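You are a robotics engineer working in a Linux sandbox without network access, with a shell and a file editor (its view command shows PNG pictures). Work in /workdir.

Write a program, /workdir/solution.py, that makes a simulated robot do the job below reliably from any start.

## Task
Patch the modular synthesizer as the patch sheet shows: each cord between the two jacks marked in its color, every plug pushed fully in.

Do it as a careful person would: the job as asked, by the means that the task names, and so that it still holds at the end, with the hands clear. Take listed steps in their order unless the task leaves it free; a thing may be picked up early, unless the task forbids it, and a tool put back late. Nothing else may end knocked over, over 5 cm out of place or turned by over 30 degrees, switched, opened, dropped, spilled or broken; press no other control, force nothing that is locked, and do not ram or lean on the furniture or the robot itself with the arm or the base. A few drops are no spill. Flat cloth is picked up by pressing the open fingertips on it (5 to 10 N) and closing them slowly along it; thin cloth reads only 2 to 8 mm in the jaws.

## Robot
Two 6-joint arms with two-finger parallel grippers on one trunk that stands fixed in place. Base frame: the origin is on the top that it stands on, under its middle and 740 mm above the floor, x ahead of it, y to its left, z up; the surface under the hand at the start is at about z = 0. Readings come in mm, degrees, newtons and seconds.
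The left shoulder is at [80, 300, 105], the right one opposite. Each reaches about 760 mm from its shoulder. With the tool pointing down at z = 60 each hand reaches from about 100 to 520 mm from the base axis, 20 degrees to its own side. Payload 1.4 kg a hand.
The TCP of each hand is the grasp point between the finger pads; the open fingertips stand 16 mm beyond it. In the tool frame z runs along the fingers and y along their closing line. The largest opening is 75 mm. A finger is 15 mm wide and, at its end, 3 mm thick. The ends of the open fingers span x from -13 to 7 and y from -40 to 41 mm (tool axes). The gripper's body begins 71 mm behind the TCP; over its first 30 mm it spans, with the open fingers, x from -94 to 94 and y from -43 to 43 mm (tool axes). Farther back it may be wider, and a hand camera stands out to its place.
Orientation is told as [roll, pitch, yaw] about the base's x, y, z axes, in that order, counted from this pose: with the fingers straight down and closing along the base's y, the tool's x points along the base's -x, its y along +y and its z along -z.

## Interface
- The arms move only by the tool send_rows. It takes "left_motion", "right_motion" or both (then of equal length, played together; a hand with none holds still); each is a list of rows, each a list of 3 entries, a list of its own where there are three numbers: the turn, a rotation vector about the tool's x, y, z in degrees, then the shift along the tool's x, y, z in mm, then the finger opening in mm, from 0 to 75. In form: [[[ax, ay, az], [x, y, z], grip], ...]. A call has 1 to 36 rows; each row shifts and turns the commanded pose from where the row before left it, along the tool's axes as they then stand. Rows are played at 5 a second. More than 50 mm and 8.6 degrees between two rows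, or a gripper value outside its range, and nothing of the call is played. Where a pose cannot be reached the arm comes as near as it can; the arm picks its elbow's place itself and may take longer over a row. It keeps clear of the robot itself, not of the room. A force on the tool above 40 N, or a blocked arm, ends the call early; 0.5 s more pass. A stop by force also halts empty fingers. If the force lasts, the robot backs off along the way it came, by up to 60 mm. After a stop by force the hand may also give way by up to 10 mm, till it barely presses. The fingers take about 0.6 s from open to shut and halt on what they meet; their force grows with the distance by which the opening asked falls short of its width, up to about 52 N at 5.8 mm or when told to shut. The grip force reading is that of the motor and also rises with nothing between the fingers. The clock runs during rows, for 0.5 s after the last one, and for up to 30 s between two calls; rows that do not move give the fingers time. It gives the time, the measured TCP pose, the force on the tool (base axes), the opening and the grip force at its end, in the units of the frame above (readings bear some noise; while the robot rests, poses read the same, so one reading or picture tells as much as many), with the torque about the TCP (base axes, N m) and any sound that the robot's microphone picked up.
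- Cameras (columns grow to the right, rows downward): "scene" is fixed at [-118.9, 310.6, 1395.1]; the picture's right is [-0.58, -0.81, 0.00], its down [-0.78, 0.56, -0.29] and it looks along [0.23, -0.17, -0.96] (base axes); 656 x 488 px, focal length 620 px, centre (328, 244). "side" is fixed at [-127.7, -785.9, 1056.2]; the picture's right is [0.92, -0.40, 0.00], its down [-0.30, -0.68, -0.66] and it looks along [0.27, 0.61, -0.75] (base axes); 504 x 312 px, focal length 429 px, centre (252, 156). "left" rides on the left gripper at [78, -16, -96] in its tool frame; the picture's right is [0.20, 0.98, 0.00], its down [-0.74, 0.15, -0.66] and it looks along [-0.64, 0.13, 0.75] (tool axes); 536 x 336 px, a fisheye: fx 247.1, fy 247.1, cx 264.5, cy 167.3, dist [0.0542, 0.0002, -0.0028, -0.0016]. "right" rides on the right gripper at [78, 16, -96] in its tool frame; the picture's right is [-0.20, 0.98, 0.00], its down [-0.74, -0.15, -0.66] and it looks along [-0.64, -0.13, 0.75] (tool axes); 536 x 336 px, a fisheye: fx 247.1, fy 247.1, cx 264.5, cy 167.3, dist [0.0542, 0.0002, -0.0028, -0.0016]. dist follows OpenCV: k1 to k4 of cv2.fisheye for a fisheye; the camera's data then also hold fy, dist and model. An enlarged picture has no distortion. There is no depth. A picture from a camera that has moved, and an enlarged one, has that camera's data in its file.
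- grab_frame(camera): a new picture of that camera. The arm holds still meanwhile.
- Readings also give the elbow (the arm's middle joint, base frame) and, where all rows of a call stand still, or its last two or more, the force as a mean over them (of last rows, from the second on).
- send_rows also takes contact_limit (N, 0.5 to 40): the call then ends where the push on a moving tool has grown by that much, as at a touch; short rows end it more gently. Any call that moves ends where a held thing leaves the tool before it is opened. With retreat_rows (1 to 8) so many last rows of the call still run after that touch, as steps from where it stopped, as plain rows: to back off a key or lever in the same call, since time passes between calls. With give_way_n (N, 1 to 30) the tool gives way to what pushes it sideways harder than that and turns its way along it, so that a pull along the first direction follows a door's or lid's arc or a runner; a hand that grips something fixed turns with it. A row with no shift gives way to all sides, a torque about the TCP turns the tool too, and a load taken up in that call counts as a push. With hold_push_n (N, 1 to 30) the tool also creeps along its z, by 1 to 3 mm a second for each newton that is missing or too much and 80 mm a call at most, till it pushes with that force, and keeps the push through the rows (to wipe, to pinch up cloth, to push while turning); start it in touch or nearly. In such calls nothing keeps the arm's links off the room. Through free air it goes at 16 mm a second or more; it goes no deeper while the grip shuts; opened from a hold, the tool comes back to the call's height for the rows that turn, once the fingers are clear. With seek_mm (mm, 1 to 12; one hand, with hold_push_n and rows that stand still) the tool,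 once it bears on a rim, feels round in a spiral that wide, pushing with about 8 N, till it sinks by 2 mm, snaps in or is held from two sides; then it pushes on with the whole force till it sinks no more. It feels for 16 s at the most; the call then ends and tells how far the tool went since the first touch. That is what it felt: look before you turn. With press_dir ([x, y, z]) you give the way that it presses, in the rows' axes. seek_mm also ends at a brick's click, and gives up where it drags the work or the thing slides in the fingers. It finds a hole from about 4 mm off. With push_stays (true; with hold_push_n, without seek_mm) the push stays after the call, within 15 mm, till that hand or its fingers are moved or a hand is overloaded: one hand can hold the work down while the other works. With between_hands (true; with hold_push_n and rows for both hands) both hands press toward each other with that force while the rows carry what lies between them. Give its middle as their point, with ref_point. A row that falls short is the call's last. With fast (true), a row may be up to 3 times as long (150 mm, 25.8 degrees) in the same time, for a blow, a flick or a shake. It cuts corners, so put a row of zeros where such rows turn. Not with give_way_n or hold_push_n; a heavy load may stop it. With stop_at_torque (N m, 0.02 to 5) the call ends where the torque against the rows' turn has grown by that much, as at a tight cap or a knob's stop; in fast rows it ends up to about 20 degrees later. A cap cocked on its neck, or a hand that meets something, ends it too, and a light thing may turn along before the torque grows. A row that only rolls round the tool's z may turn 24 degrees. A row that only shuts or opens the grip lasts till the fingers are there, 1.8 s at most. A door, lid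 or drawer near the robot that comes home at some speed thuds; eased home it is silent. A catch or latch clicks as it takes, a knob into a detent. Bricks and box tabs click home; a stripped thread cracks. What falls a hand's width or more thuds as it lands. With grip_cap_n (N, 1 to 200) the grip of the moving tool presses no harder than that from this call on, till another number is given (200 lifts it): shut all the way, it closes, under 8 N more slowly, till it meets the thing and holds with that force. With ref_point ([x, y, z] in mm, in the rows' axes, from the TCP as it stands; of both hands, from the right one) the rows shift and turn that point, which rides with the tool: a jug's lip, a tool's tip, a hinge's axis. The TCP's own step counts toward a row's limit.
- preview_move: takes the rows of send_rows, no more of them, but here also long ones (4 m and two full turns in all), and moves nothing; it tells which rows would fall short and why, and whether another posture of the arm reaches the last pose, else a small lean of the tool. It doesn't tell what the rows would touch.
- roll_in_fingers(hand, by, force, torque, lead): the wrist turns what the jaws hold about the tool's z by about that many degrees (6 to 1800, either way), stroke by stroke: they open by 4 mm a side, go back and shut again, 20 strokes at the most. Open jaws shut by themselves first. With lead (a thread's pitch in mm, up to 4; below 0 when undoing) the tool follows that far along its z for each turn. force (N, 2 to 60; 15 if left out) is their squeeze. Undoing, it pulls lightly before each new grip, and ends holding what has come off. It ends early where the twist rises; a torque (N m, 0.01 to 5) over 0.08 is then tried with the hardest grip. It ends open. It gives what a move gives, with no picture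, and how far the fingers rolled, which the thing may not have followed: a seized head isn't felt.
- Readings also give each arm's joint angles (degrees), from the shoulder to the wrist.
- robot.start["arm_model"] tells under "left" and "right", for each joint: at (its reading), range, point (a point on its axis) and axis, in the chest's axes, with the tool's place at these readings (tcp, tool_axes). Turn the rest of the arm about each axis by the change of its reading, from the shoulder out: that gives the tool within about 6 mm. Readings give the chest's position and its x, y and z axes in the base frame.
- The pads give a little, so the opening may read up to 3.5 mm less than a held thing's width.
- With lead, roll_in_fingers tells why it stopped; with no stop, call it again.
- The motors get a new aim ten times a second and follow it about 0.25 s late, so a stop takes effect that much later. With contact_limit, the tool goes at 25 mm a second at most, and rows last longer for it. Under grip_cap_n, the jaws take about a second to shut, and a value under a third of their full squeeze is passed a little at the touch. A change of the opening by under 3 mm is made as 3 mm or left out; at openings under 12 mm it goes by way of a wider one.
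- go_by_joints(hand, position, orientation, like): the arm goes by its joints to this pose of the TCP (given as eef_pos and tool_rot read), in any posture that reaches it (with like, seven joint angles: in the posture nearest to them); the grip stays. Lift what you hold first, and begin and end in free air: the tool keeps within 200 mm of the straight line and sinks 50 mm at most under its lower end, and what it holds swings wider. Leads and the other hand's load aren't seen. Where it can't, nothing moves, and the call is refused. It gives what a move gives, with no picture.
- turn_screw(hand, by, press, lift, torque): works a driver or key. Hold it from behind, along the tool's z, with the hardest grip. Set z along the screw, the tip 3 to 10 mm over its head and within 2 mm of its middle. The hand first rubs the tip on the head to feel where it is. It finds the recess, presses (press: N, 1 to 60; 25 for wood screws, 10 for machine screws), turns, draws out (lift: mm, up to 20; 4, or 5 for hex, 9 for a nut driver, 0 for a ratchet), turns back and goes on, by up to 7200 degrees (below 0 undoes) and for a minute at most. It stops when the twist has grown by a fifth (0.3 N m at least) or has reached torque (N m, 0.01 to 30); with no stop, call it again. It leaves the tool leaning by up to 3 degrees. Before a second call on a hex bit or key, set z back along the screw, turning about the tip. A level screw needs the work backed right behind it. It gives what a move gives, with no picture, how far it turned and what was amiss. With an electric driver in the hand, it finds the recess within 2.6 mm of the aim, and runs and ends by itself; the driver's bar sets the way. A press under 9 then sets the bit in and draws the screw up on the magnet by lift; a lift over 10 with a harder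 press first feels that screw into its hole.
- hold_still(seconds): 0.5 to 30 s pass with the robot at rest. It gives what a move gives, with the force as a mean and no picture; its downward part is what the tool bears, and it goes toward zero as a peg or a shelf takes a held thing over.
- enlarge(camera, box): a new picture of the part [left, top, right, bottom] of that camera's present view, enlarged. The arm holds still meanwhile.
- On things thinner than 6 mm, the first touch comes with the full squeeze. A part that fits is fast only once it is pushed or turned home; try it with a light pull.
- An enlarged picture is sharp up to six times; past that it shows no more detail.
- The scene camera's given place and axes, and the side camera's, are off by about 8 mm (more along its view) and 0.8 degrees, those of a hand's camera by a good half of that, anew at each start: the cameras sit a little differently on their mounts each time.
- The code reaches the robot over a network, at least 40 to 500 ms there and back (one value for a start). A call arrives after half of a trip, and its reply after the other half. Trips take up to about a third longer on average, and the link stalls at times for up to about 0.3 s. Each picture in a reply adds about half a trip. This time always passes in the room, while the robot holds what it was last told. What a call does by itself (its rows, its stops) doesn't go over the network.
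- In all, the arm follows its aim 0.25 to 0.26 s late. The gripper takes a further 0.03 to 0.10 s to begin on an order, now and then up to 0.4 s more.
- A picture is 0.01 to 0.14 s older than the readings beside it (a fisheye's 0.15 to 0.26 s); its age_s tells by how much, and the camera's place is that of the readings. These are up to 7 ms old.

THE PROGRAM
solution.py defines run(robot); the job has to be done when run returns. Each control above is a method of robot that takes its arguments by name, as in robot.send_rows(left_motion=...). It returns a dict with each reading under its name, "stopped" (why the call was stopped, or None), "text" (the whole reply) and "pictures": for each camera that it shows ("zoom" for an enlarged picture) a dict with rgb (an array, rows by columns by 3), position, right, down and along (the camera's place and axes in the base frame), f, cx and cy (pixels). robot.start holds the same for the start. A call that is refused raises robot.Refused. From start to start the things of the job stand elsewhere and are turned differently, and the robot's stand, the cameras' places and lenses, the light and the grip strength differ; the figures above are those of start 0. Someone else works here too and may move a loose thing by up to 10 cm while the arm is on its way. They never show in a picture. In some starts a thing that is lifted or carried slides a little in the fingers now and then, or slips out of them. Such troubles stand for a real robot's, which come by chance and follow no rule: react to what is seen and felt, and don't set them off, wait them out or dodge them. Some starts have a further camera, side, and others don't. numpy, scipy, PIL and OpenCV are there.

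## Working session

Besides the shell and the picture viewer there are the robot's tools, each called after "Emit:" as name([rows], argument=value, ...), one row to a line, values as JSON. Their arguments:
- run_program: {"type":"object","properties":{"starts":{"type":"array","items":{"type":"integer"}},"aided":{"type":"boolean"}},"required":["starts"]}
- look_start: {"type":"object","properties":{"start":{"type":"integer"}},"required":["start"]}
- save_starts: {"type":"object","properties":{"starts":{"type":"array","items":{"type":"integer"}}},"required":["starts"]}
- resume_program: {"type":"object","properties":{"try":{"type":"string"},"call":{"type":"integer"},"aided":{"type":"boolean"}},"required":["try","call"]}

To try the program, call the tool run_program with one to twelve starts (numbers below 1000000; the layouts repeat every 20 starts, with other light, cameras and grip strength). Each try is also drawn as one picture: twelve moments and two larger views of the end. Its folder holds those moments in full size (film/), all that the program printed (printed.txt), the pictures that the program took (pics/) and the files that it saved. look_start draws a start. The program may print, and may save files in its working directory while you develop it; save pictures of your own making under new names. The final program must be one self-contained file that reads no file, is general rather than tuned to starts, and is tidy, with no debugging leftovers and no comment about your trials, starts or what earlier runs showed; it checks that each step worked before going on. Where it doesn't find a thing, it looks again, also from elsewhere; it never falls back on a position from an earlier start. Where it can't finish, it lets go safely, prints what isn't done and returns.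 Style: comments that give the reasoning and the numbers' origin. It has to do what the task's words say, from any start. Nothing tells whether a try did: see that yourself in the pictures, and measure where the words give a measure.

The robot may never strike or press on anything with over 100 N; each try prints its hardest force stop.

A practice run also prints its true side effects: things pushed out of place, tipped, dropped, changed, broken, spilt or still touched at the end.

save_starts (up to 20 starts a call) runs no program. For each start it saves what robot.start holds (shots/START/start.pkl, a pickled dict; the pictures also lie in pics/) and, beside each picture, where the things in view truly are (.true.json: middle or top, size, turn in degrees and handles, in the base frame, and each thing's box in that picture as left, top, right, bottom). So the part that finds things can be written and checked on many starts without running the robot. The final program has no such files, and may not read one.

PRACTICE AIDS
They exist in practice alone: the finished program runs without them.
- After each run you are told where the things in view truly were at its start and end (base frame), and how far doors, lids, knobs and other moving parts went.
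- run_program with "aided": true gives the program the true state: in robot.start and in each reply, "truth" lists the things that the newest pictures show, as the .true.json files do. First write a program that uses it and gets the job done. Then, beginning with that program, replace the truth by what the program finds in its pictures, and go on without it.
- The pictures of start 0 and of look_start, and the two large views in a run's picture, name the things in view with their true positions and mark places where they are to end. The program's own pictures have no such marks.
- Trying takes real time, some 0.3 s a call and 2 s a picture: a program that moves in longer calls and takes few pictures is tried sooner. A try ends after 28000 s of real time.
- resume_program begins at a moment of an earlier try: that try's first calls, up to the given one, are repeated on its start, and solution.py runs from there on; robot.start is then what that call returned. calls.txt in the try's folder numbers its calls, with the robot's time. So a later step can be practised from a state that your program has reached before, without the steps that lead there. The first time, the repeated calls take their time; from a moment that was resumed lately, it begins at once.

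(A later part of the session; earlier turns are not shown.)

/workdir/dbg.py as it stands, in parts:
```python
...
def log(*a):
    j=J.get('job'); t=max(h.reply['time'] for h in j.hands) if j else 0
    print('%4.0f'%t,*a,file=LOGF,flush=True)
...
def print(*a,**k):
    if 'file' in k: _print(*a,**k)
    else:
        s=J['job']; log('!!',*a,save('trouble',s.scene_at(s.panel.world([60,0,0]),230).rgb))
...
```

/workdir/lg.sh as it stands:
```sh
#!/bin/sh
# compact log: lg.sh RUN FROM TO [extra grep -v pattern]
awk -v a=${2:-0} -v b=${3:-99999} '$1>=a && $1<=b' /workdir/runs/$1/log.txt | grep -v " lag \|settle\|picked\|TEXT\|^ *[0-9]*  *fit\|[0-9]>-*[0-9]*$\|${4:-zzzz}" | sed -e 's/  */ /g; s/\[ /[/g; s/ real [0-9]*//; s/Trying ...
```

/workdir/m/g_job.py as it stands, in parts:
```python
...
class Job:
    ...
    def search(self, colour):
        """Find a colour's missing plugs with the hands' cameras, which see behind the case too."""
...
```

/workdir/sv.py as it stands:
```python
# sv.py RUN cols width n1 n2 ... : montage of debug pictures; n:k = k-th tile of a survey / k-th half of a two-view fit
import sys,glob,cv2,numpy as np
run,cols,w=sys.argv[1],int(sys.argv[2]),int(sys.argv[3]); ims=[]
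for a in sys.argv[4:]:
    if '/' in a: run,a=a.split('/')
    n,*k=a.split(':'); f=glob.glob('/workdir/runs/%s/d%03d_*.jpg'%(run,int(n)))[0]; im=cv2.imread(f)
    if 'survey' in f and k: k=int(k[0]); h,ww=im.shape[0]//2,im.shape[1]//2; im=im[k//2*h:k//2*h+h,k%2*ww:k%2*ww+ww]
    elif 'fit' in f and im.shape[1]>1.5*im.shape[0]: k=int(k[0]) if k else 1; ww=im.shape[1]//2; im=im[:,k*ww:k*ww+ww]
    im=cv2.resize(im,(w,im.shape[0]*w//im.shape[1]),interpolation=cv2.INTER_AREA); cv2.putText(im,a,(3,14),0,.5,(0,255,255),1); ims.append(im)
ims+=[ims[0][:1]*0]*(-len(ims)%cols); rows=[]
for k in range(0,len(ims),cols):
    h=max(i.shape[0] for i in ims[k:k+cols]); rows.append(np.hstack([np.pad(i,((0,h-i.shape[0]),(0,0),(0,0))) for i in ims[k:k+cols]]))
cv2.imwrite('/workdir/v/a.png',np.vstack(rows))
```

View /workdir/v/a.png

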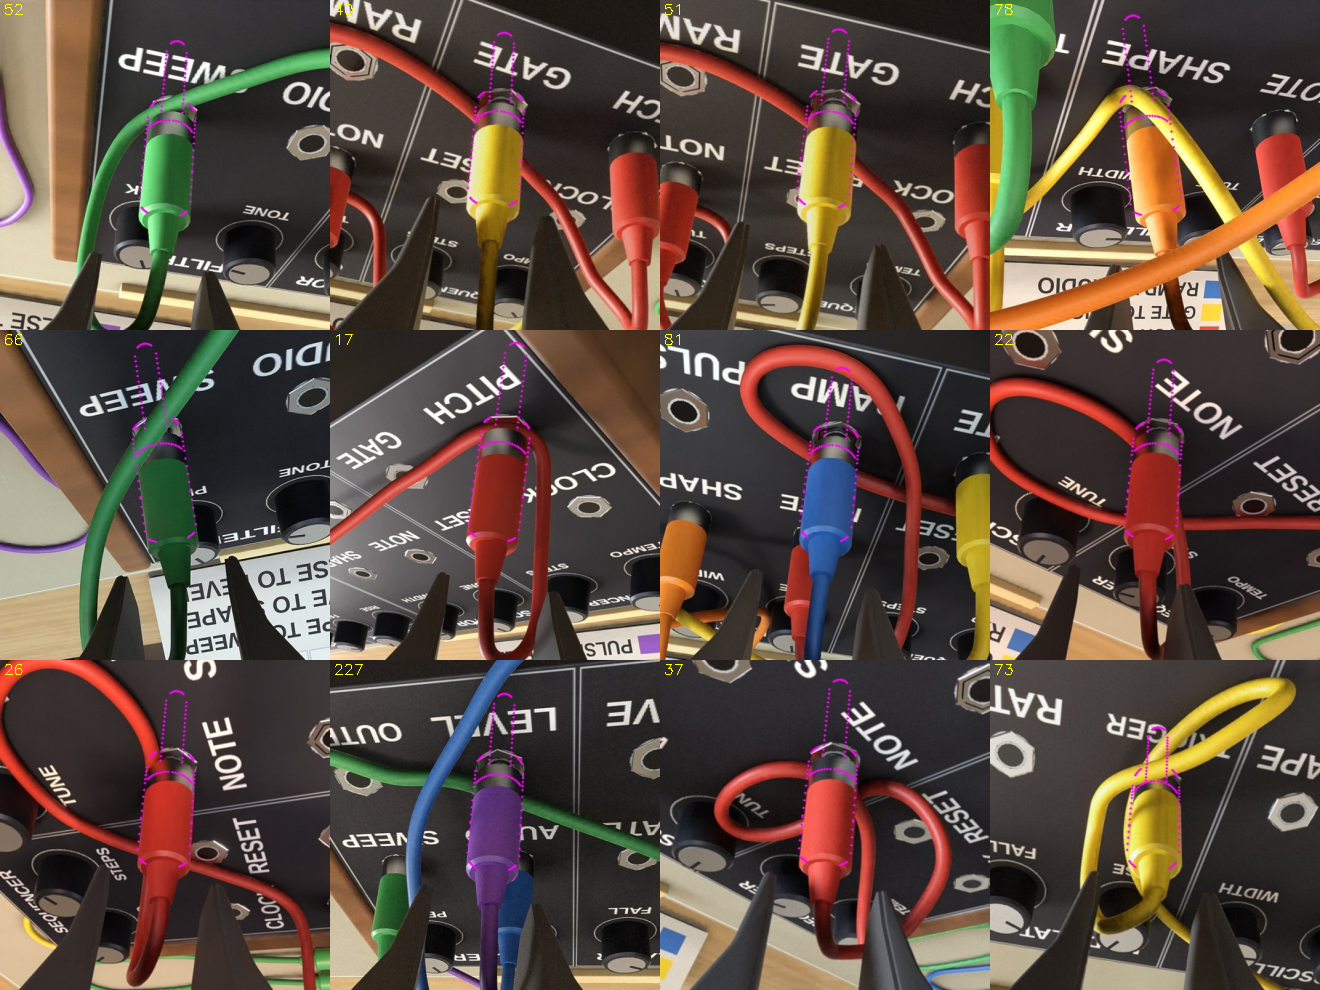

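```bash
cd /workdir && cat sw2.py; for d in runs/0*_start*; do echo ${d%%_*}; done | uniq -c | tail -22 | tr '\n' ' '; echo; python3 - <<'EOF'
import glob,re
for f in sorted(glob.glob('/workdir/runs/027_*/log.txt')):
    L=open(f).read().split('\n'); print(f.split('/')[-2]); seq=[]
    for i,l in enumerate(L):
        if ' pick ' in l: hand=l.split()[2]
        if 'SURVEY' in l: sv=l
        if re.search(r' \d\.\d>-?\d+$',l):
            if not seq: pre=[x for x in L[:i] if ' held ' in x and '[' in x and 'lag' not in x.lower()][-1]; t=l.split()[0]
            seq.append(l.split()[1])
        elif seq and 'lag' not in l.lower():
            res='DROP' if 'TEXT' in l else re.sub(r' +',' ',l[5:])[:34]
            m=re.search(r'held (\d+) (\[.*?\]) (\S+) (a-?\d+) s\S+ (w\S+)',pre)
            if 'DROP' in res or '607' in f or '600' in f: print(' ',t,hand,re.search(r' ([a-z])\[',sv) and re.search(r' ([a-z])\[',sv).group(1),*m.groups(),'|',*seq,'|',res)
            seq=[]
EOF
```

```text
import glob,re,sys,numpy as np,cv2
rows=[]
for f in sorted(glob.glob('runs/02[3-9]_*/log.txt')+glob.glob('runs/03*/log.txt')):
    L=open(f).read().split('\n'); seq=[]; held=None; col=''; hand=''
    for i,l in enumerate(L):
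        m=re.match(r' *(\d+) +([\d.]+)>(-?\d+)',l)
        if m: seq.append((float(m[2]),int(m[3]))); continue
        h=re.search(r'held \d+ \[ *(-?\d+) +(-?\d+)\] \S+ a(-?\d+) s(\S+) w([\d.]+)',l)
        h=h and [float(x) for x in h.groups()]
        if seq and held:
            if 'left the tool' in l: rows.append((f[5:-8],int(l[:4]),hand,held,None,seq))
            elif h: rows.append((f[5:-8],int(l[:4]),hand,held,h,seq))
            seq=[]
        if h: held=h
        m=re.search(r' pick ([lr])',l)
        if m: hand=m[1]
if __name__=='__main__':
  import collections
  by=collections.defaultdict(list)
  for r in rows: by[r[0]].append(r)
  for k,v in by.items():
    g=[r for r in v if r[4] and r[3][2]<40]
    print(k,len(v),'bad',sum(r[4] is None for r in v),'init',np.mean([r[3][:3] for r in g],0).round(1),'w',np.mean([r[3][4] for r in g]).round(2),'final',np.mean([r[4][:3] for r in g],0).round(1),'w',np.mean([r[4][4] for r in g]).round(2),'F',np.mean([max(s[0] for s in r[5]) for r in g]).round(1))
  S=22; im=np.full((30*S,2*34*S,3),255,np.uint8)
  def P(x,z,k): return int((x+24+34*k)*S),int((z+6)*S)
  for k in (0,1):
    cv2.polylines(im,[np.array([P(*p,k) for p in [(-30,-10),(-17,4),(-6,16),(5,16),(7,4),(9,-10)]])],False,(0,0,0),1)
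    for x in range(-20,10,5): cv2.putText(im,str(x),P(x,23,k),0,.5,(0,0,0))
    for z in range(0,22,5): cv2.putText(im,str(z),P(-23,z,k),0,.5,(0,0,0))
  rs=np.random.default_rng(0)
  for r in rows:
    j=rs.uniform(-.4,.4,2); x,z,a=r[3][:3]
    c=(0,0,255) if r[4] is None else (0,160,255) if r[4][2]<56 else (0,160,0)
    def seg(x,z,a,k):
        d=np.array([np.cos(np.radians(a)),np.sin(np.radians(a))]); p=np.array([x,z])+j
        cv2.circle(im,P(*p,k),4,c,-1); cv2.line(im,P(*p,k),P(*(p+d*1.2),k),c,1)
    seg(x,z,a,0)
    if r[4]: seg(*r[4][:3],1)
  cv2.imwrite('v/a.png',im)
      1 runs/006       2 runs/007       2 runs/008       1 runs/009       1 runs/010       1 runs/011       1 runs/012       8 runs/013       1 runs/014       1 runs/015       4 runs/016       1 runs/017       1 runs/018       8 runs/019       8 runs/020       5 runs/021       3 runs/022       2 runs/023       5 runs/024       6 runs/025       6 runs/026       6 runs/027 
027_start600
  161 r r 5 [-5  8] -0,0 a26 w13.7 | 1.5>23 1.7>16 1.7>8 1.4>1 1.4>-1 |  held 6 [-6 9] -0,1 a67 s0.31 w12.
  281 r r 12 [-4  6] -0,-0 a14 w13.3 | 1.5>28 1.4>23 1.8>20 2.5>17 3.1>9 3.0>1 2.8>-5 |  held 13 [-8 7] 0,0 a66 s0.26 w12.
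  508 l y 24 [-5 11] 0,0 a25 w13.7 | 1.5>15 1.5>9 1.7>3 1.8>-2 |  held 25 [-11 18] 1,0 a66 s0.24 w1
  637 l y 32 [-7 12] 1,-0 a15 w13.3 | 1.5>23 1.7>16 1.8>10 1.9>5 2.2>-3 |  held 33 [-12 17] 1,0 a65 s0.24 w1
  764 l g 40 [-6  9] 1,-0 a24 w13.7 | 1.5>22 2.2>17 2.6>7 2.1>-0 2.0>-1 |  held 41 [-9 13] 1,0 a66 s0.24 w12
  878 l g 47 [-7  7] 1,0 a11 w13.3 | 1.5>26 1.3>20 1.5>16 2.1>12 2.6>3 | DROP
  958 r g 53 [-5 11] 2,1 a32 w13.0 | 1.5>11 1.6>7 | DROP
  1039 r g 59 [-6 11] 1,1 a27 w13.3 | 1.5>10 0.9>5 1.2>1 | DROP
  1188 l g 67 [-3 12] 1,0 a7 w13.3 | 1.5>32 1.9>28 2.4>23 2.9>20 3.6>15 3.9>8 3.9>3 4.1>-4 |  held 68 [-7 13] 0,0 a57 s0.26 w12
  1304 l g 74 [-6 11] 1,0 a19 w13.3 | 1.5>20 1.6>13 1.7>8 2.1>4 2.7>1 3.3>-1 |  held 75 [-11 15] 1,1 a58 s0.26 w1
  1595 r o 90 [-5  7] 0,-0 a26 w13.7 | 1.5>19 1.7>8 1.1>2 1.1>-1 |  held 91 [-9 11] 0,1 a66 s0.28 w12
  1727 r o 98 [-3 10] 0,-0 a25 w13.3 | 1.5>15 0.9>10 1.4>6 1.8>-1 |  held 99 [-7 15] 0,0 a59 s0.29 w12
  1848 l b 106 [-6 10] 1,-0 a24 w13.7 | 1.5>19 1.8>10 1.6>2 1.3>-1 |  held 107 [-9 14] 1,0 a65 s0.25 w1
  1976 l b 114 [-3  8] 1,0 a16 w13.3 | 1.5>21 0.8>13 0.7>7 0.7>2 1.2>-1 |  held 115 [-9 14] 1,-1 a58 s0.30 w
  2112 r p 122 [-4 11] 1,-0 a25 w13.3 | 1.5>17 1.6>11 1.7>3 1.7>-2 |  held 123 [-7 15] 0,1 a66 s0.26 w1
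  2242 r p 130 [-3  9] 0,1 a22 w13.7 | 1.5>17 0.8>12 1.1>6 1.2>-1 |  held 131 [-6 12] 0,1 a65 s0.28 w1
027_start605
027_start607
  148 r r 5 [-4  7] 1,0 a26 w13.4 | 1.5>24 1.6>15 1.3>7 1.1>0 1.3>-2 |  held 6 [-7 10] 1,1 a67 s0.31 w12.
  245 r r 12 [-1  8] 1,-0 a15 w13.4 | 1.5>27 1.4>19 1.2>13 1.4>9 1.9>3 2.1>-1 |  held 13 [-5 12] 0,0 a55 s0.34 w12
  459 l y 25 [-4  9] 0,0 a25 w13.4 | 1.5>24 2.2>20 2.7>16 3.2>5 2.5>0 2.9>-1 |  held 26 [-7 12] 1,-1 a67 s0.27 w1
  580 l y 33 [-7 13] 0,1 a12 w13.4 | 1.5>26 2.1>18 2.0>12 2.1>7 2.5>4 3.1>-1 | DROP
  816 l y 49 [ 0 11] 1,0 a22 w13.4 | 1.5>25 2.0>20 2.4>15 2.7>11 3.2>7 3.7>1 3.9>-4 |  held 50 [-5 15] 1,0 a62 s0.30 w12
  936 l y 57 [-3  5] 0,1 a24 w13.4 | 1.5>27 1.7>22 2.1>20 2.8>9 2.2>4 2.4>-0 2.9>-1 |  held 58 [-8 7] 0,1 a60 s0.31 w12.
  1113 l g 69 [-4  9] 0,0 a25 w13.4 | 1.5>20 2.0>11 1.6>2 1.3>0 1.9>-3 |  held 70 [-7 12] 1,1 a74 s0.27 w12
  1211 l g 76 [-6 11] 2,1 a-9 w13.1 | 1.5>41 2.2>38 2.9>35 3.5>31 4.2>26 4.4>9 | DROP
  1289 r g 82 [0 8] 0,1 a22 w13.4 | 1.5>23 1.4>19 1.9>14 2.3>10 2.7>5 3.1>0 3.5>-3 | DROP
  1474 l g 94 [-5  7] 1,0 a17 w13.1 | 1.5>28 2.2>25 2.8>20 3.3>11 2.9>5 3.1>1 3.4>-3 |  held 95 [-10 10] 0,1 a59 s0.27 w1
  1578 l g 101 [-5  4] 0,0 a23 w13.4 | 1.5>27 1.6>23 2.1>21 2.8>19 3.5>17 | DROP
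  1830 l g 122 [-3  6] 0,1 a17 w13.4 | 1.5>29 2.1>25 2.5>17 2.3>13 2.8>9 3.4>1 3.3>-1 |  held 123 [-5 7] 0,1 a67 s0.29 w12
  2118 l g 145 [-5  8] 0,1 a26 w13.4 | 1.5>21 2.2>19 2.9>18 3.6>15 4.3>10 4.7>3 4.8>-8 | DROP
  2186 l g 152 [-8 12] 1,-0 a-11 w13.4 | 1.5>38 2.2>36 2.9>34 3.6>31 4.3>28 5.0>25 5.5>22 5.5>-13 |  held 153 [-11 12] -0,0 a50 s0.11 
  2415 l g 179 [-2 12] 1,-0 a11 w13.4 | 1.5>29 1.8>23 2.0>17 2.0>5 1.3>-3 |  held 180 [-5 15] 0,1 a67 s0.29 w1
  2705 l g 202 [-2 10] 0,0 a2 w13.1 | 1.5>36 1.9>31 2.1>25 2.4>20 2.7>16 3.2>12 3.7>5 3.8>-3 |  held 203 [-4 14] 0,1 a55 s0.31 w1
  2814 l g 207 [-3 17] 0,1 a12 w12.5 | 1.5>26 2.0>15 1.4>8 1.4>5 2.1>0 2.5>-2 |  held 208 [-6 19] 0,1 a59 s0.33 w1
  3290 l g 263 [-4  9] 0,1 a-6 w13.4 | 1.5>40 2.0>34 2.2>29 2.5>25 3.1>22 3.8>18 4.3>11 4.3>3 4.1>-5 |  held 264 [-9 14] 0,1 a63 s0.27 w1
  3620 l g 288 [-5  9] 1,0 a11 w13.4 | 1.5>29 1.9>22 2.0>18 2.5>10 2.2>-1 |  held 289 [-6 10] 1,1 a66 s0.29 w1
  3715 l g 295 [-4 10] 0,1 a17 w13.4 | 1.5>25 1.8>20 2.3>16 2.8>14 3.5>10 4.1>6 4.5>-0 | DROP
  3942 l g 312 [-7 15] 1,0 a-10 w13.4 | 1.5>37 2.2>33 2.7>30 3.3>19 | DROP
  4269 l g 342 [-1 11] 0,-1 a7 w14.4 | 1.5>25 0.8>16 0.5>10 0.5>4 0.7>-2 |  held 343 [-6 11] -1,0 a46 s0.15 w
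  4404 l g 353 [-9 14] 1,1 a-12 w13.4 | 1.5>34 1.8>31 2.4>28 3.1>24 3.6>9 | DROP
  4474 r g 359 [-4  9] 0,-0 a29 w13.4 | 1.5>23 1.2>17 1.3>10 1.3>7 2.0>-2 |  held 360 [-6 11] 1,2 a64 s0.29 w1
  4610 l g 367 [-11  13] 1,0 a1 w13.4 | 1.5>30 2.2>23 2.1>15 2.1>10 2.4>8 3.1>4 3.6>-0 |  held 368 [-13 12] 1,-0 a49 s0.30 
  4637 l g 369 [-13  12] 1,1 a50 w12.8 | 1.5>4 2.2>2 2.9>1 3.6>-0 4.1>-0 |  held 370 [-15 14] 1,0 a50 s0.29 w
  4659 l g 371 [-15  14] 1,0 a50 w12.8 | 1.5>3 2.2>2 2.9>-0 3.3>-0 3.8>-2 |  held 372 [-16 16] 1,-0 a51 s0.29 
  4786 r o 379 [-2  7] 1,0 a24 w13.4 | 1.5>21 1.3>12 1.0>5 1.0>-0 1.3>-2 |  held 380 [-5 9] 1,1 a71 s0.29 w12
  4902 r o 387 [-5  7] 0,-0 a-3 w13.4 | 1.5>39 2.0>35 2.6>32 3.3>28 3.7>20 3.5>11 3.3>5 3.3>-2 |  held 388 [-10 13] 0,1 a64 s0.29 w
  5014 l b 395 [-3  9] 0,0 a27 w13.4 | 1.5>29 1.7>23 1.9>16 2.0>8 1.8>2 2.0>-1 |  held 396 [-7 13] 0,0 a66 s0.31 w1
  5131 l b 403 [-4  7] 1,0 a9 w13.4 | 1.5>31 1.7>26 2.0>21 2.3>17 2.8>12 3.2>5 3.2>-4 |  held 404 [-8 10] 0,0 a67 s0.29 w1
  5246 r p 411 [-1  7] 2,0 a25 w13.4 | 1.5>18 0.9>11 0.9>4 0.9>-1 1.2>-2 |  held 412 [-5 10] 2,2 a71 s0.29 w1
  5357 r p 419 [-1  4] 0,-0 a0 w13.8 | 1.5>39 1.4>30 1.0>25 1.3>20 1.7>16 2.2>8 2.0>2 2.2>-1 |  held 420 [-5 9] 1,2 a70 s0.28 w12
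027_start613
027_start614
027_start619
```

```bash
cd /workdir && awk '($1>=602&&$1<=700)||($1>=1312&&$1<=1358)||($1>=1598&&$1<=1694)||($1>=1883&&$1<=1933)||($1>=3738&&$1<=3833)||($1>=4015&&$1<=4063)||($1>=4306&&$1<=4352)' runs/027_start607/log.txt | sed 's/  */ /g' | cut -c1-130; python3 sv.py 027_start607 4 330 37 41 86 105 109 127 299 303 320 347 75 311
```

```text
 602 SURVEY 35 9/9 y[204 -22 -45] az148 r-4 z9 real 671
 602 pick l 
 626 fit 36 y[209 -22 -49] az146 r-15 s0.18 [12, -22]
 630 fit 37 y[204 -21 -51] az145 r-15 s0.02 [-21]
 638 !! Trying again: the yellow plug was not taken as it should be. 38
 651 SURVEY 39 9/9 y[181 26 -45] az279 r-3 z10 real 706
 651 pick l 
 674 fit 40 y[179 24 -45] az277 r10 s0.22 [13, -16]
 677 fit 41 y[175 26 -45] az276 r10 s0.01 [-18]
 687 !! Trying again: the yellow plug was not taken as it should be. 42
 700 SURVEY 43 9/9 y[204 59 -45] az15 r-3 z8 real 764
 700 DRAW OUT yellow
 700 reach 1
1312 SURVEY 84 7/7 g[214 -60 -45] az135 r-4 z9 real 1472
1312 pick l 
1333 fit 85 g[208 -53 -37] az131 r4 s0.33 [8, 11]
1336 fit 86 g[208 -53 -38] az131 r4 s0.23 [7]
1344 TEXT ['stopped in row 3 (left hand): the held thing left the tool; the commanded pose is now the measured one']
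1346 !! Trying again: the left arm stopped (stopped in row 3 (left hand): the held thing left the tool; the commanded pose is now 
1358 SURVEY 88 7/7 g[214 -59 -45] az126 r-3 z9 real 1506
1358 DRAW OUT green
1358 reach 2
1598 SURVEY 103 7/7 g[ 177 -115 -45] az99 r-25 z9 real 1784
1598 pick r 
1623 fit 104 g[ 176 -114 -22] az99 r-33 s0.32 [5, 4]
1626 fit 105 g[ 178 -114 -23] az100 r-34 s0.35 [13]
1633 !! Trying again: the green plug was not taken as it should be. 106
1646 SURVEY 107 7/7 g[ 178 -114 -45] az104 r-20 z11 real 1821
1646 pick r 
1669 fit 108 g[ 179 -114 -28] az105 r-23 s0.35 [11, 12]
1673 fit 109 g[ 178 -113 -30] az105 r-26 s0.37 [14]
1681 !! Trying again: the green plug was not taken as it should be. 110
1694 SURVEY 111 7/7 g[ 178 -113 -45] az109 r-9 z9 real 1859
1694 DRAW OUT green
1694 reach 2
1883 SURVEY 125 7/7 g[148 83 -45] az260 r-12 z9 real 2104
1883 pick l 
1905 fit 126 g[149 82 -40] az262 r-11 s0.43 [15, 7]
1909 fit 127 g[150 80 -41] az262 r-7 s0.32 [10]
1920 !! Trying again: the green plug was not taken as it should be. 128
1933 SURVEY 129 7/7 g[146 76 -45] az271 r-4 z10 real 2154
1933 !! Trying again: a green plug cannot be reached. 130
1933 SURVEY 131 7/7 g[146 76 -45] az271 r-2 z10 real 2168
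3738 SURVEY 297 7/7 g[ 172 -103 -45] az88 r-20 z9 real 4043
3738 pick r 
3761 fit 298 g[ 173 -103 -21] az88 r-32 s0.35 [11, 5]
3765 fit 299 g[ 173 -102 -22] az88 r-34 s0.33 [12]
3771 !! Trying again: the green plug was not taken as it should be. 300
3784 SURVEY 301 7/7 g[172 -95 -45] az92 r-15 z10 real 4080
3784 pick r 
3807 fit 302 g[173 -97 -36] az93 r-19 s0.41 [13, 15]
3811 fit 303 g[174 -96 -36] az93 r-22 s0.36 [12]
3818 held 304 [-2 12] 2,1 a47 s0.15 w12.2 a47 
3823 !! Trying again: the green plug was not taken as it should be. 305
3833 SURVEY 306 7/7 g[171 -89 -45] az96 r-7 z9 real 4122
3833 DRAW OUT green
3833 reach 2
4015 SURVEY 318 8/8 g[214 117 -45] az238 r-14 z5 g[221 143 -45] az221 r-4 z5 real 4304
4015 pick l 
4037 fit 319 g[215 115 -39] az235 r-9 s0.32 [7, 10]
4040 fit 320 g[219 119 -38] az223 r-6 s0.21 [5]
4050 TEXT ['stopped in row 4 (left hand): the held thing left the tool; the commanded pose is now the measured one']
4052 !! Trying again: the left arm stopped (stopped in row 4 (left hand): the held thing left the tool; the commanded pose is now 
4063 SURVEY 322 7/8 g[216 120 -45] az247 r-6 z5 real 4350
4306 SURVEY 345 8/8 g[259 227 -45] az182 r-8 z9 g[190 115 -45] az3 r-9 z7 real 4516
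4306 pick l 
4325 fit 346 g[255 224 -40] az185 r8 s0.32 [8, 9]
4329 fit 347 g[257 222 -40] az193 r11 s0.18 [1]
4338 TEXT ['stopped in row 4 (left hand): the held thing left the tool; the commanded pose is now the measured one']
4341 !! Trying again: the left arm stopped (stopped in row 4 (left hand): the held thing left the tool; the commanded pose is now 
4352 SURVEY 349 8/8 g[258 237 -45] az199 r-9 z9 g[191 109 -45] az18 r-8 z7 real 4557
4352 pick l 
```

View /workdir/v/a.png

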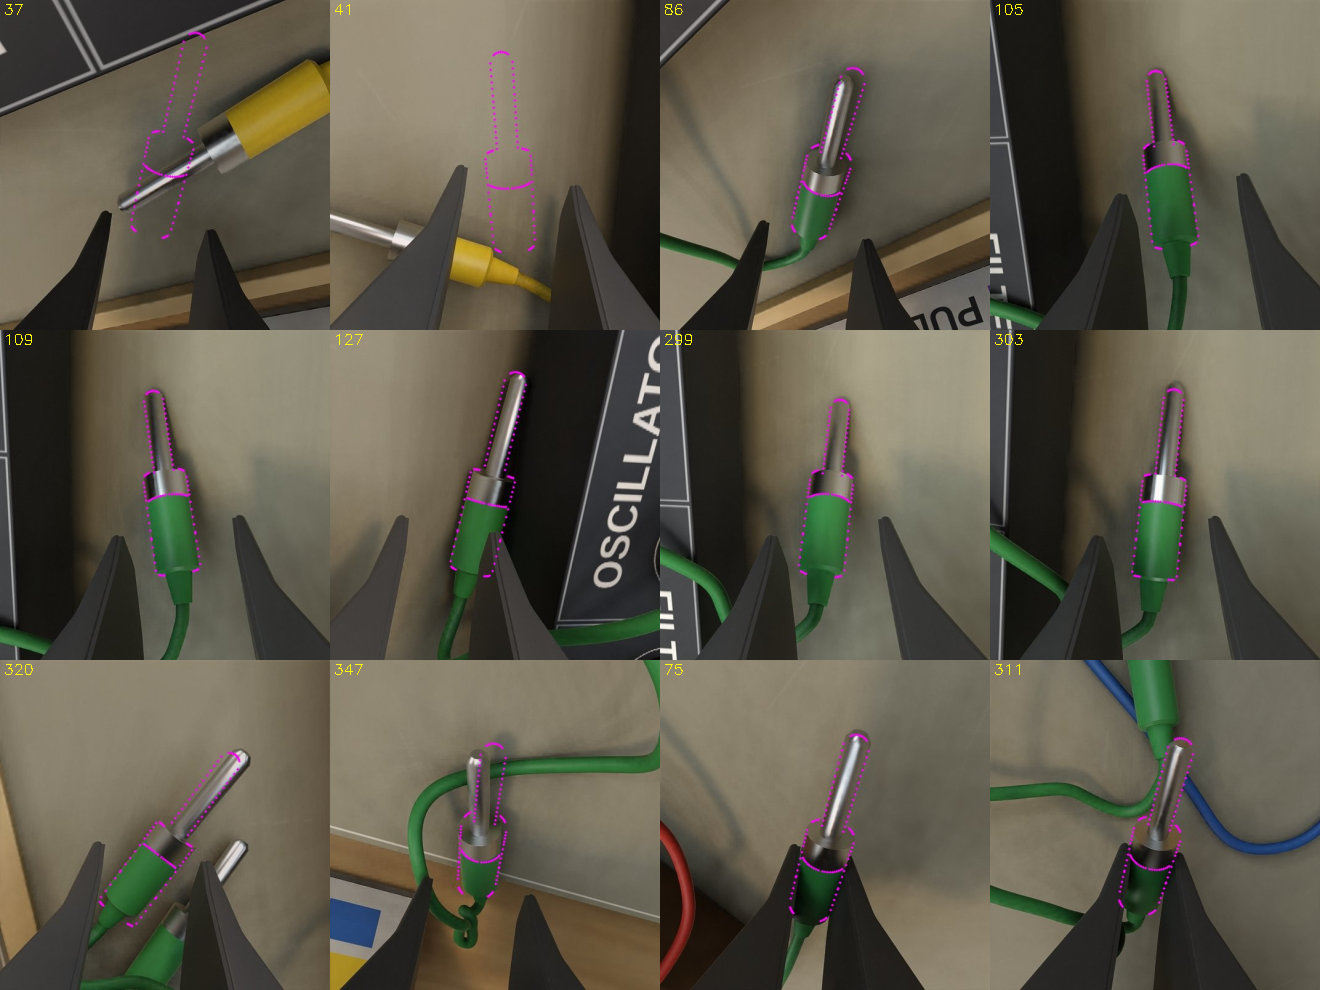

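```bash
cd /workdir && python3 sv.py 027_start619 4 330 64 65 81 84 87 90 122 125 131 134 137 149 2>&1 | tail -1; sh lg.sh 027_start619 1400 2730 | sed 's/close [0-9]* [^|]*/close/g; s/|LAG \[[^|]*//g; s/\(|close[ 0-9]*\)\{3,\}/|closeN/g' | cut -c1-300 | grep -v '!!'
```

```text
1550  83 4/4|reach 5|back 12.25 84|Pn5 30.3 snap F22,23,23,21,3|b0|SEATED 5
1669  89 4/4|reach 11|back 2.5 90|Pn3 31.3 snap F20,21,4|b0|SEATED 11
1710  92 4/4 b[9 424 -45] az180 z8 b[8 385 -45] az182 z8|pick l|held 95 [-4 10] a29|held 96 [-2 9] a21 s0.30 a29|held 97 [-6 13] a71 T[]/4|enter 2|b0|t2.2|t7.9|e 9.7|e 18.2|az 180|Pn4 30.0 snap F14,22,22,4|back 1.0 99|SEATED 2
1828  100 3/3 b[81 288 -45] az83 z6|pick l|held 103 [-3 3] a15|held 104 [-2 3] a15|held 105 [-7 7] a66 T[]/1|enter 14|b0|t1.7|t9.0|e 15.9|e 18.7|az 180|Pn3 29.5 snap F18,20,3|b0|SEATED 14
1955  108 2/2 p[9 -265 -45] az181 z6 p[9 -226 -45] az181 z6|pick r|held 111 [-5 11] a28|held 112 [-5 11] a25 s0.33 a28|held 113 [-8 15] a63 T[]/4|enter 6|back -1.5 114|t3.5|t9.3|e 16.6|az 210|Pn4 29.9 snap F24,20,19,2|b0|SEATED 6
2659  148 0/0|reach 3|back 12.5 149|took l [-3 7] az 179|enter 3|back 1.25 150|t0.9|t9.9|e 17.4|az 180|Pn3 30.4 snap F14,18,3|b0|SEATED 3
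2727  152 0/0|inspect 0|inspect 1
```

View /workdir/v/a.png

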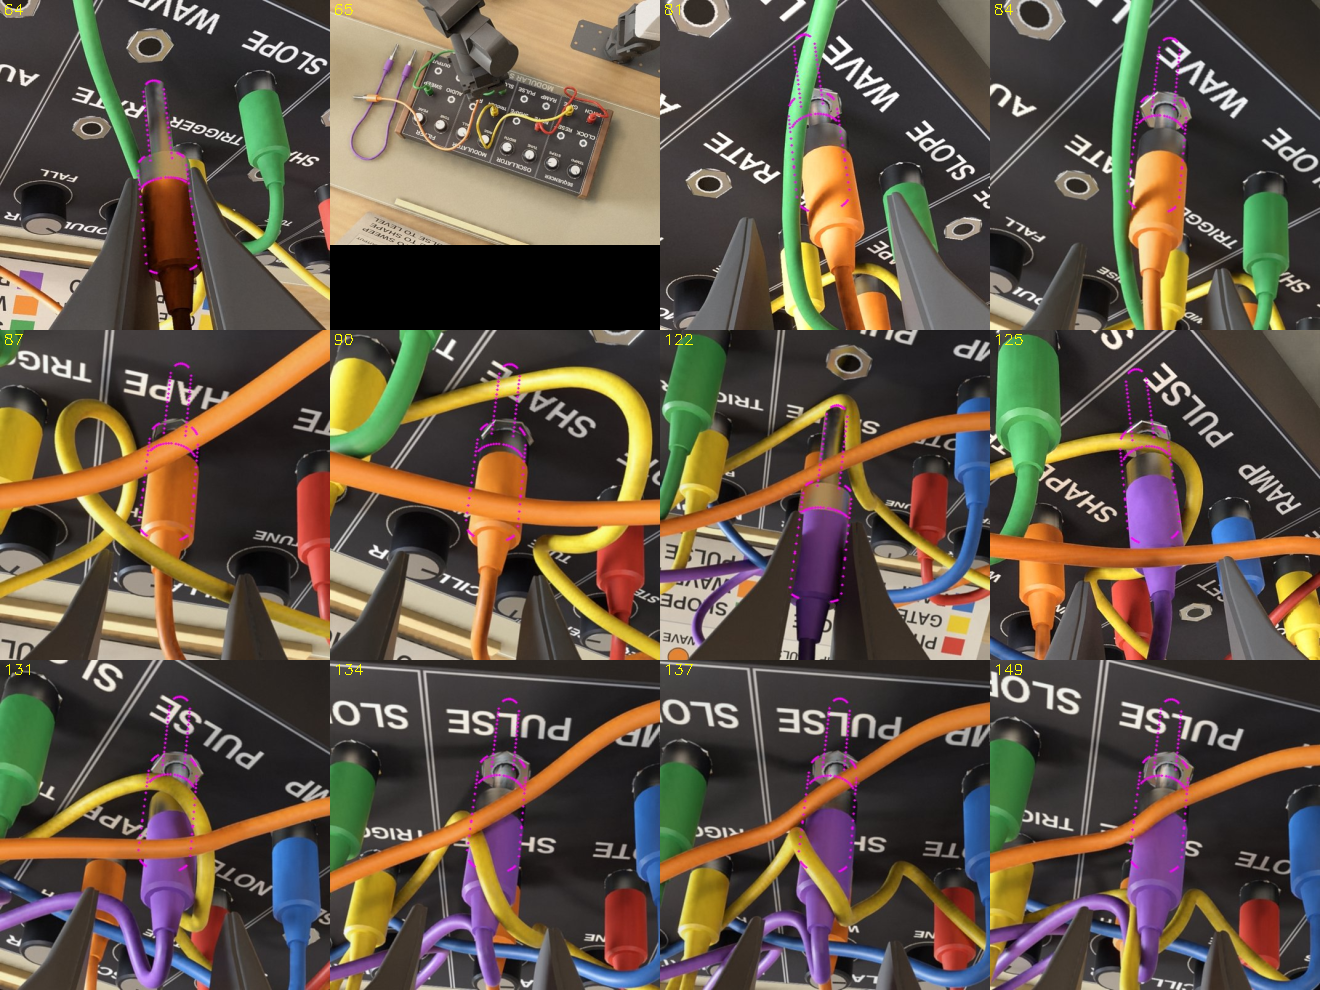

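```bash
cd /workdir && awk '($1>=1501&&$1<=1680)' runs/027_start613/log.txt | sed 's/  */ /g' | cut -c1-130; python3 sv.py 027_start613 4 330 81:2 83 84 85 86 87 88 101; for d in runs/020_* runs/019_*; do echo $d $(stat -c %w $d | cut -c12-19) $(stat -c %y $d/log.txt | cut -c12-19) $(tail -1 $d/log.txt | grep -o 'real.*'); done; grep -h -A3 "grip w=" runs/02[34567]_*/log.txt | grep -c "grip w="; python3 - <<'EOF'
import glob,re,collections
c=collections.Counter()
for f in glob.glob('/workdir/runs/02[3-7]_*/log.txt'):
    n=0
    for l in open(f):
        if 'grip w=' in l: n+=1
        elif n and re.search('pushed|took|!!',l): c[n,'!!' in l]+=1; n=0
print(c)
EOF
```

```text
1501 SURVEY 81 4/5 o[ 17 -608 -45] az342 r-10 z-0 real 1656
1516 close 82 o[ 27 -523 -45] az5 r5 z-1 o[ 22 -607 -46] az8 r-4 z-2 o[ 35 -507 -45] az350 r-3 z-5 o[ 134 -692 -45] az186 r-1 z-6 
1523 close 83 o[ 95 -264 -45] az261 r-7 z2 o[ 94 -261 -46] az42 r-8 z-4 o[ 144 -117 -45] az37 r-6 z-5
1529 close 84 o[ 277 -326 -45] az46 r-17 z-6
1536 close 85 o[ 95 -267 -45] az174 r-2 z-3
1544 close 86 o[ 28 -525 -45] az1 r1 z-2 o[ 165 -690 -45] az156 r9 z-5 o[ 39 -499 -45] az322 r-13 z-3 o[ 25 -606 -45] az352 r-5 z-
1550 close 87 o[ 29 -606 -46] az10 r6 z-5 o[ 151 -753 -45] az98 r10 z-6
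1559 close 88
1565 close 89
1572 close 90 o[279 -73 -45] az61 r-4 z2 o[281 -79 -44] az282 r13 z-2
1578 close 91 o[112 11 7] az274 r8 z-1 o[280 -79 -45] az58 r-17 z-3 o[278 -27 -44] az36 r-16 z-6
1599 close 92
1605 close 93 o[285 219 -46] az39 r-6 z-5
1613 close 94 o[282 66 -45] az290 r2 z-2 o[284 109 -45] az308 r13 z-2 o[282 22 -45] az50 r2 z-6
1620 close 95 o[ 86 195 7] az262 r-3 z-6 o[12 98 6] az134 r16 z-3
1627 close 96 o[276 205 -45] az295 r-15 z-3
1633 close 97 o[279 394 -45] az58 r-14 z-0 o[283 320 -45] az319 r1 z-5 o[284 199 -45] az323 r-8 z-5
1639 close 98 o[110 456 -45] az209 r3 z-5
1639 !! Trying again: a orange plug cannot be reached. 99
1649 SURVEY 100 3/5 o[ 95 -264 -45] az261 r-7 z2 real 1737
1665 close 101 o[ 91 -270 -44] az276 r-17 z8 o[ 91 -269 -44] az272 r-13 z7
1665 pick r 
1676 fit 102 o[ 83 -268 -32] az282 r-26 s0.30 [8, 8]
1680 fit 103 o[ 84 -270 -31] az280 r-23 s0.29 [8]
runs/020_start0 21:18:40 21:20:11 real 88
runs/020_start11 21:18:42 22:22:42 real 3839
runs/020_start155 21:18:25 22:26:18 real 4072
runs/020_start22 21:18:41 22:25:56 real 4033
runs/020_start3 21:18:25 22:12:21 real 3235
runs/020_start45 21:18:40 21:36:18
runs/020_start66 21:18:25 22:20:33 real 3727
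runs/020_start88 21:18:24 21:36:25
runs/019_start200 19:44:19 20:46:29 real 3728
runs/019_start202 19:43:56 20:14:49 real 1852
runs/019_start205 19:43:57 20:15:18 real 1880
runs/019_start208 19:43:57 20:43:34 real 3576
runs/019_start211 19:43:57 20:14:04 real 1806
runs/019_start213 19:44:19 19:46:03
runs/019_start215 19:44:19 20:04:04 real 1182
runs/019_start217 19:44:19 20:38:18 real 3237
58
Counter({(3, True): 17, (1, True): 6, (1, False): 1})
```

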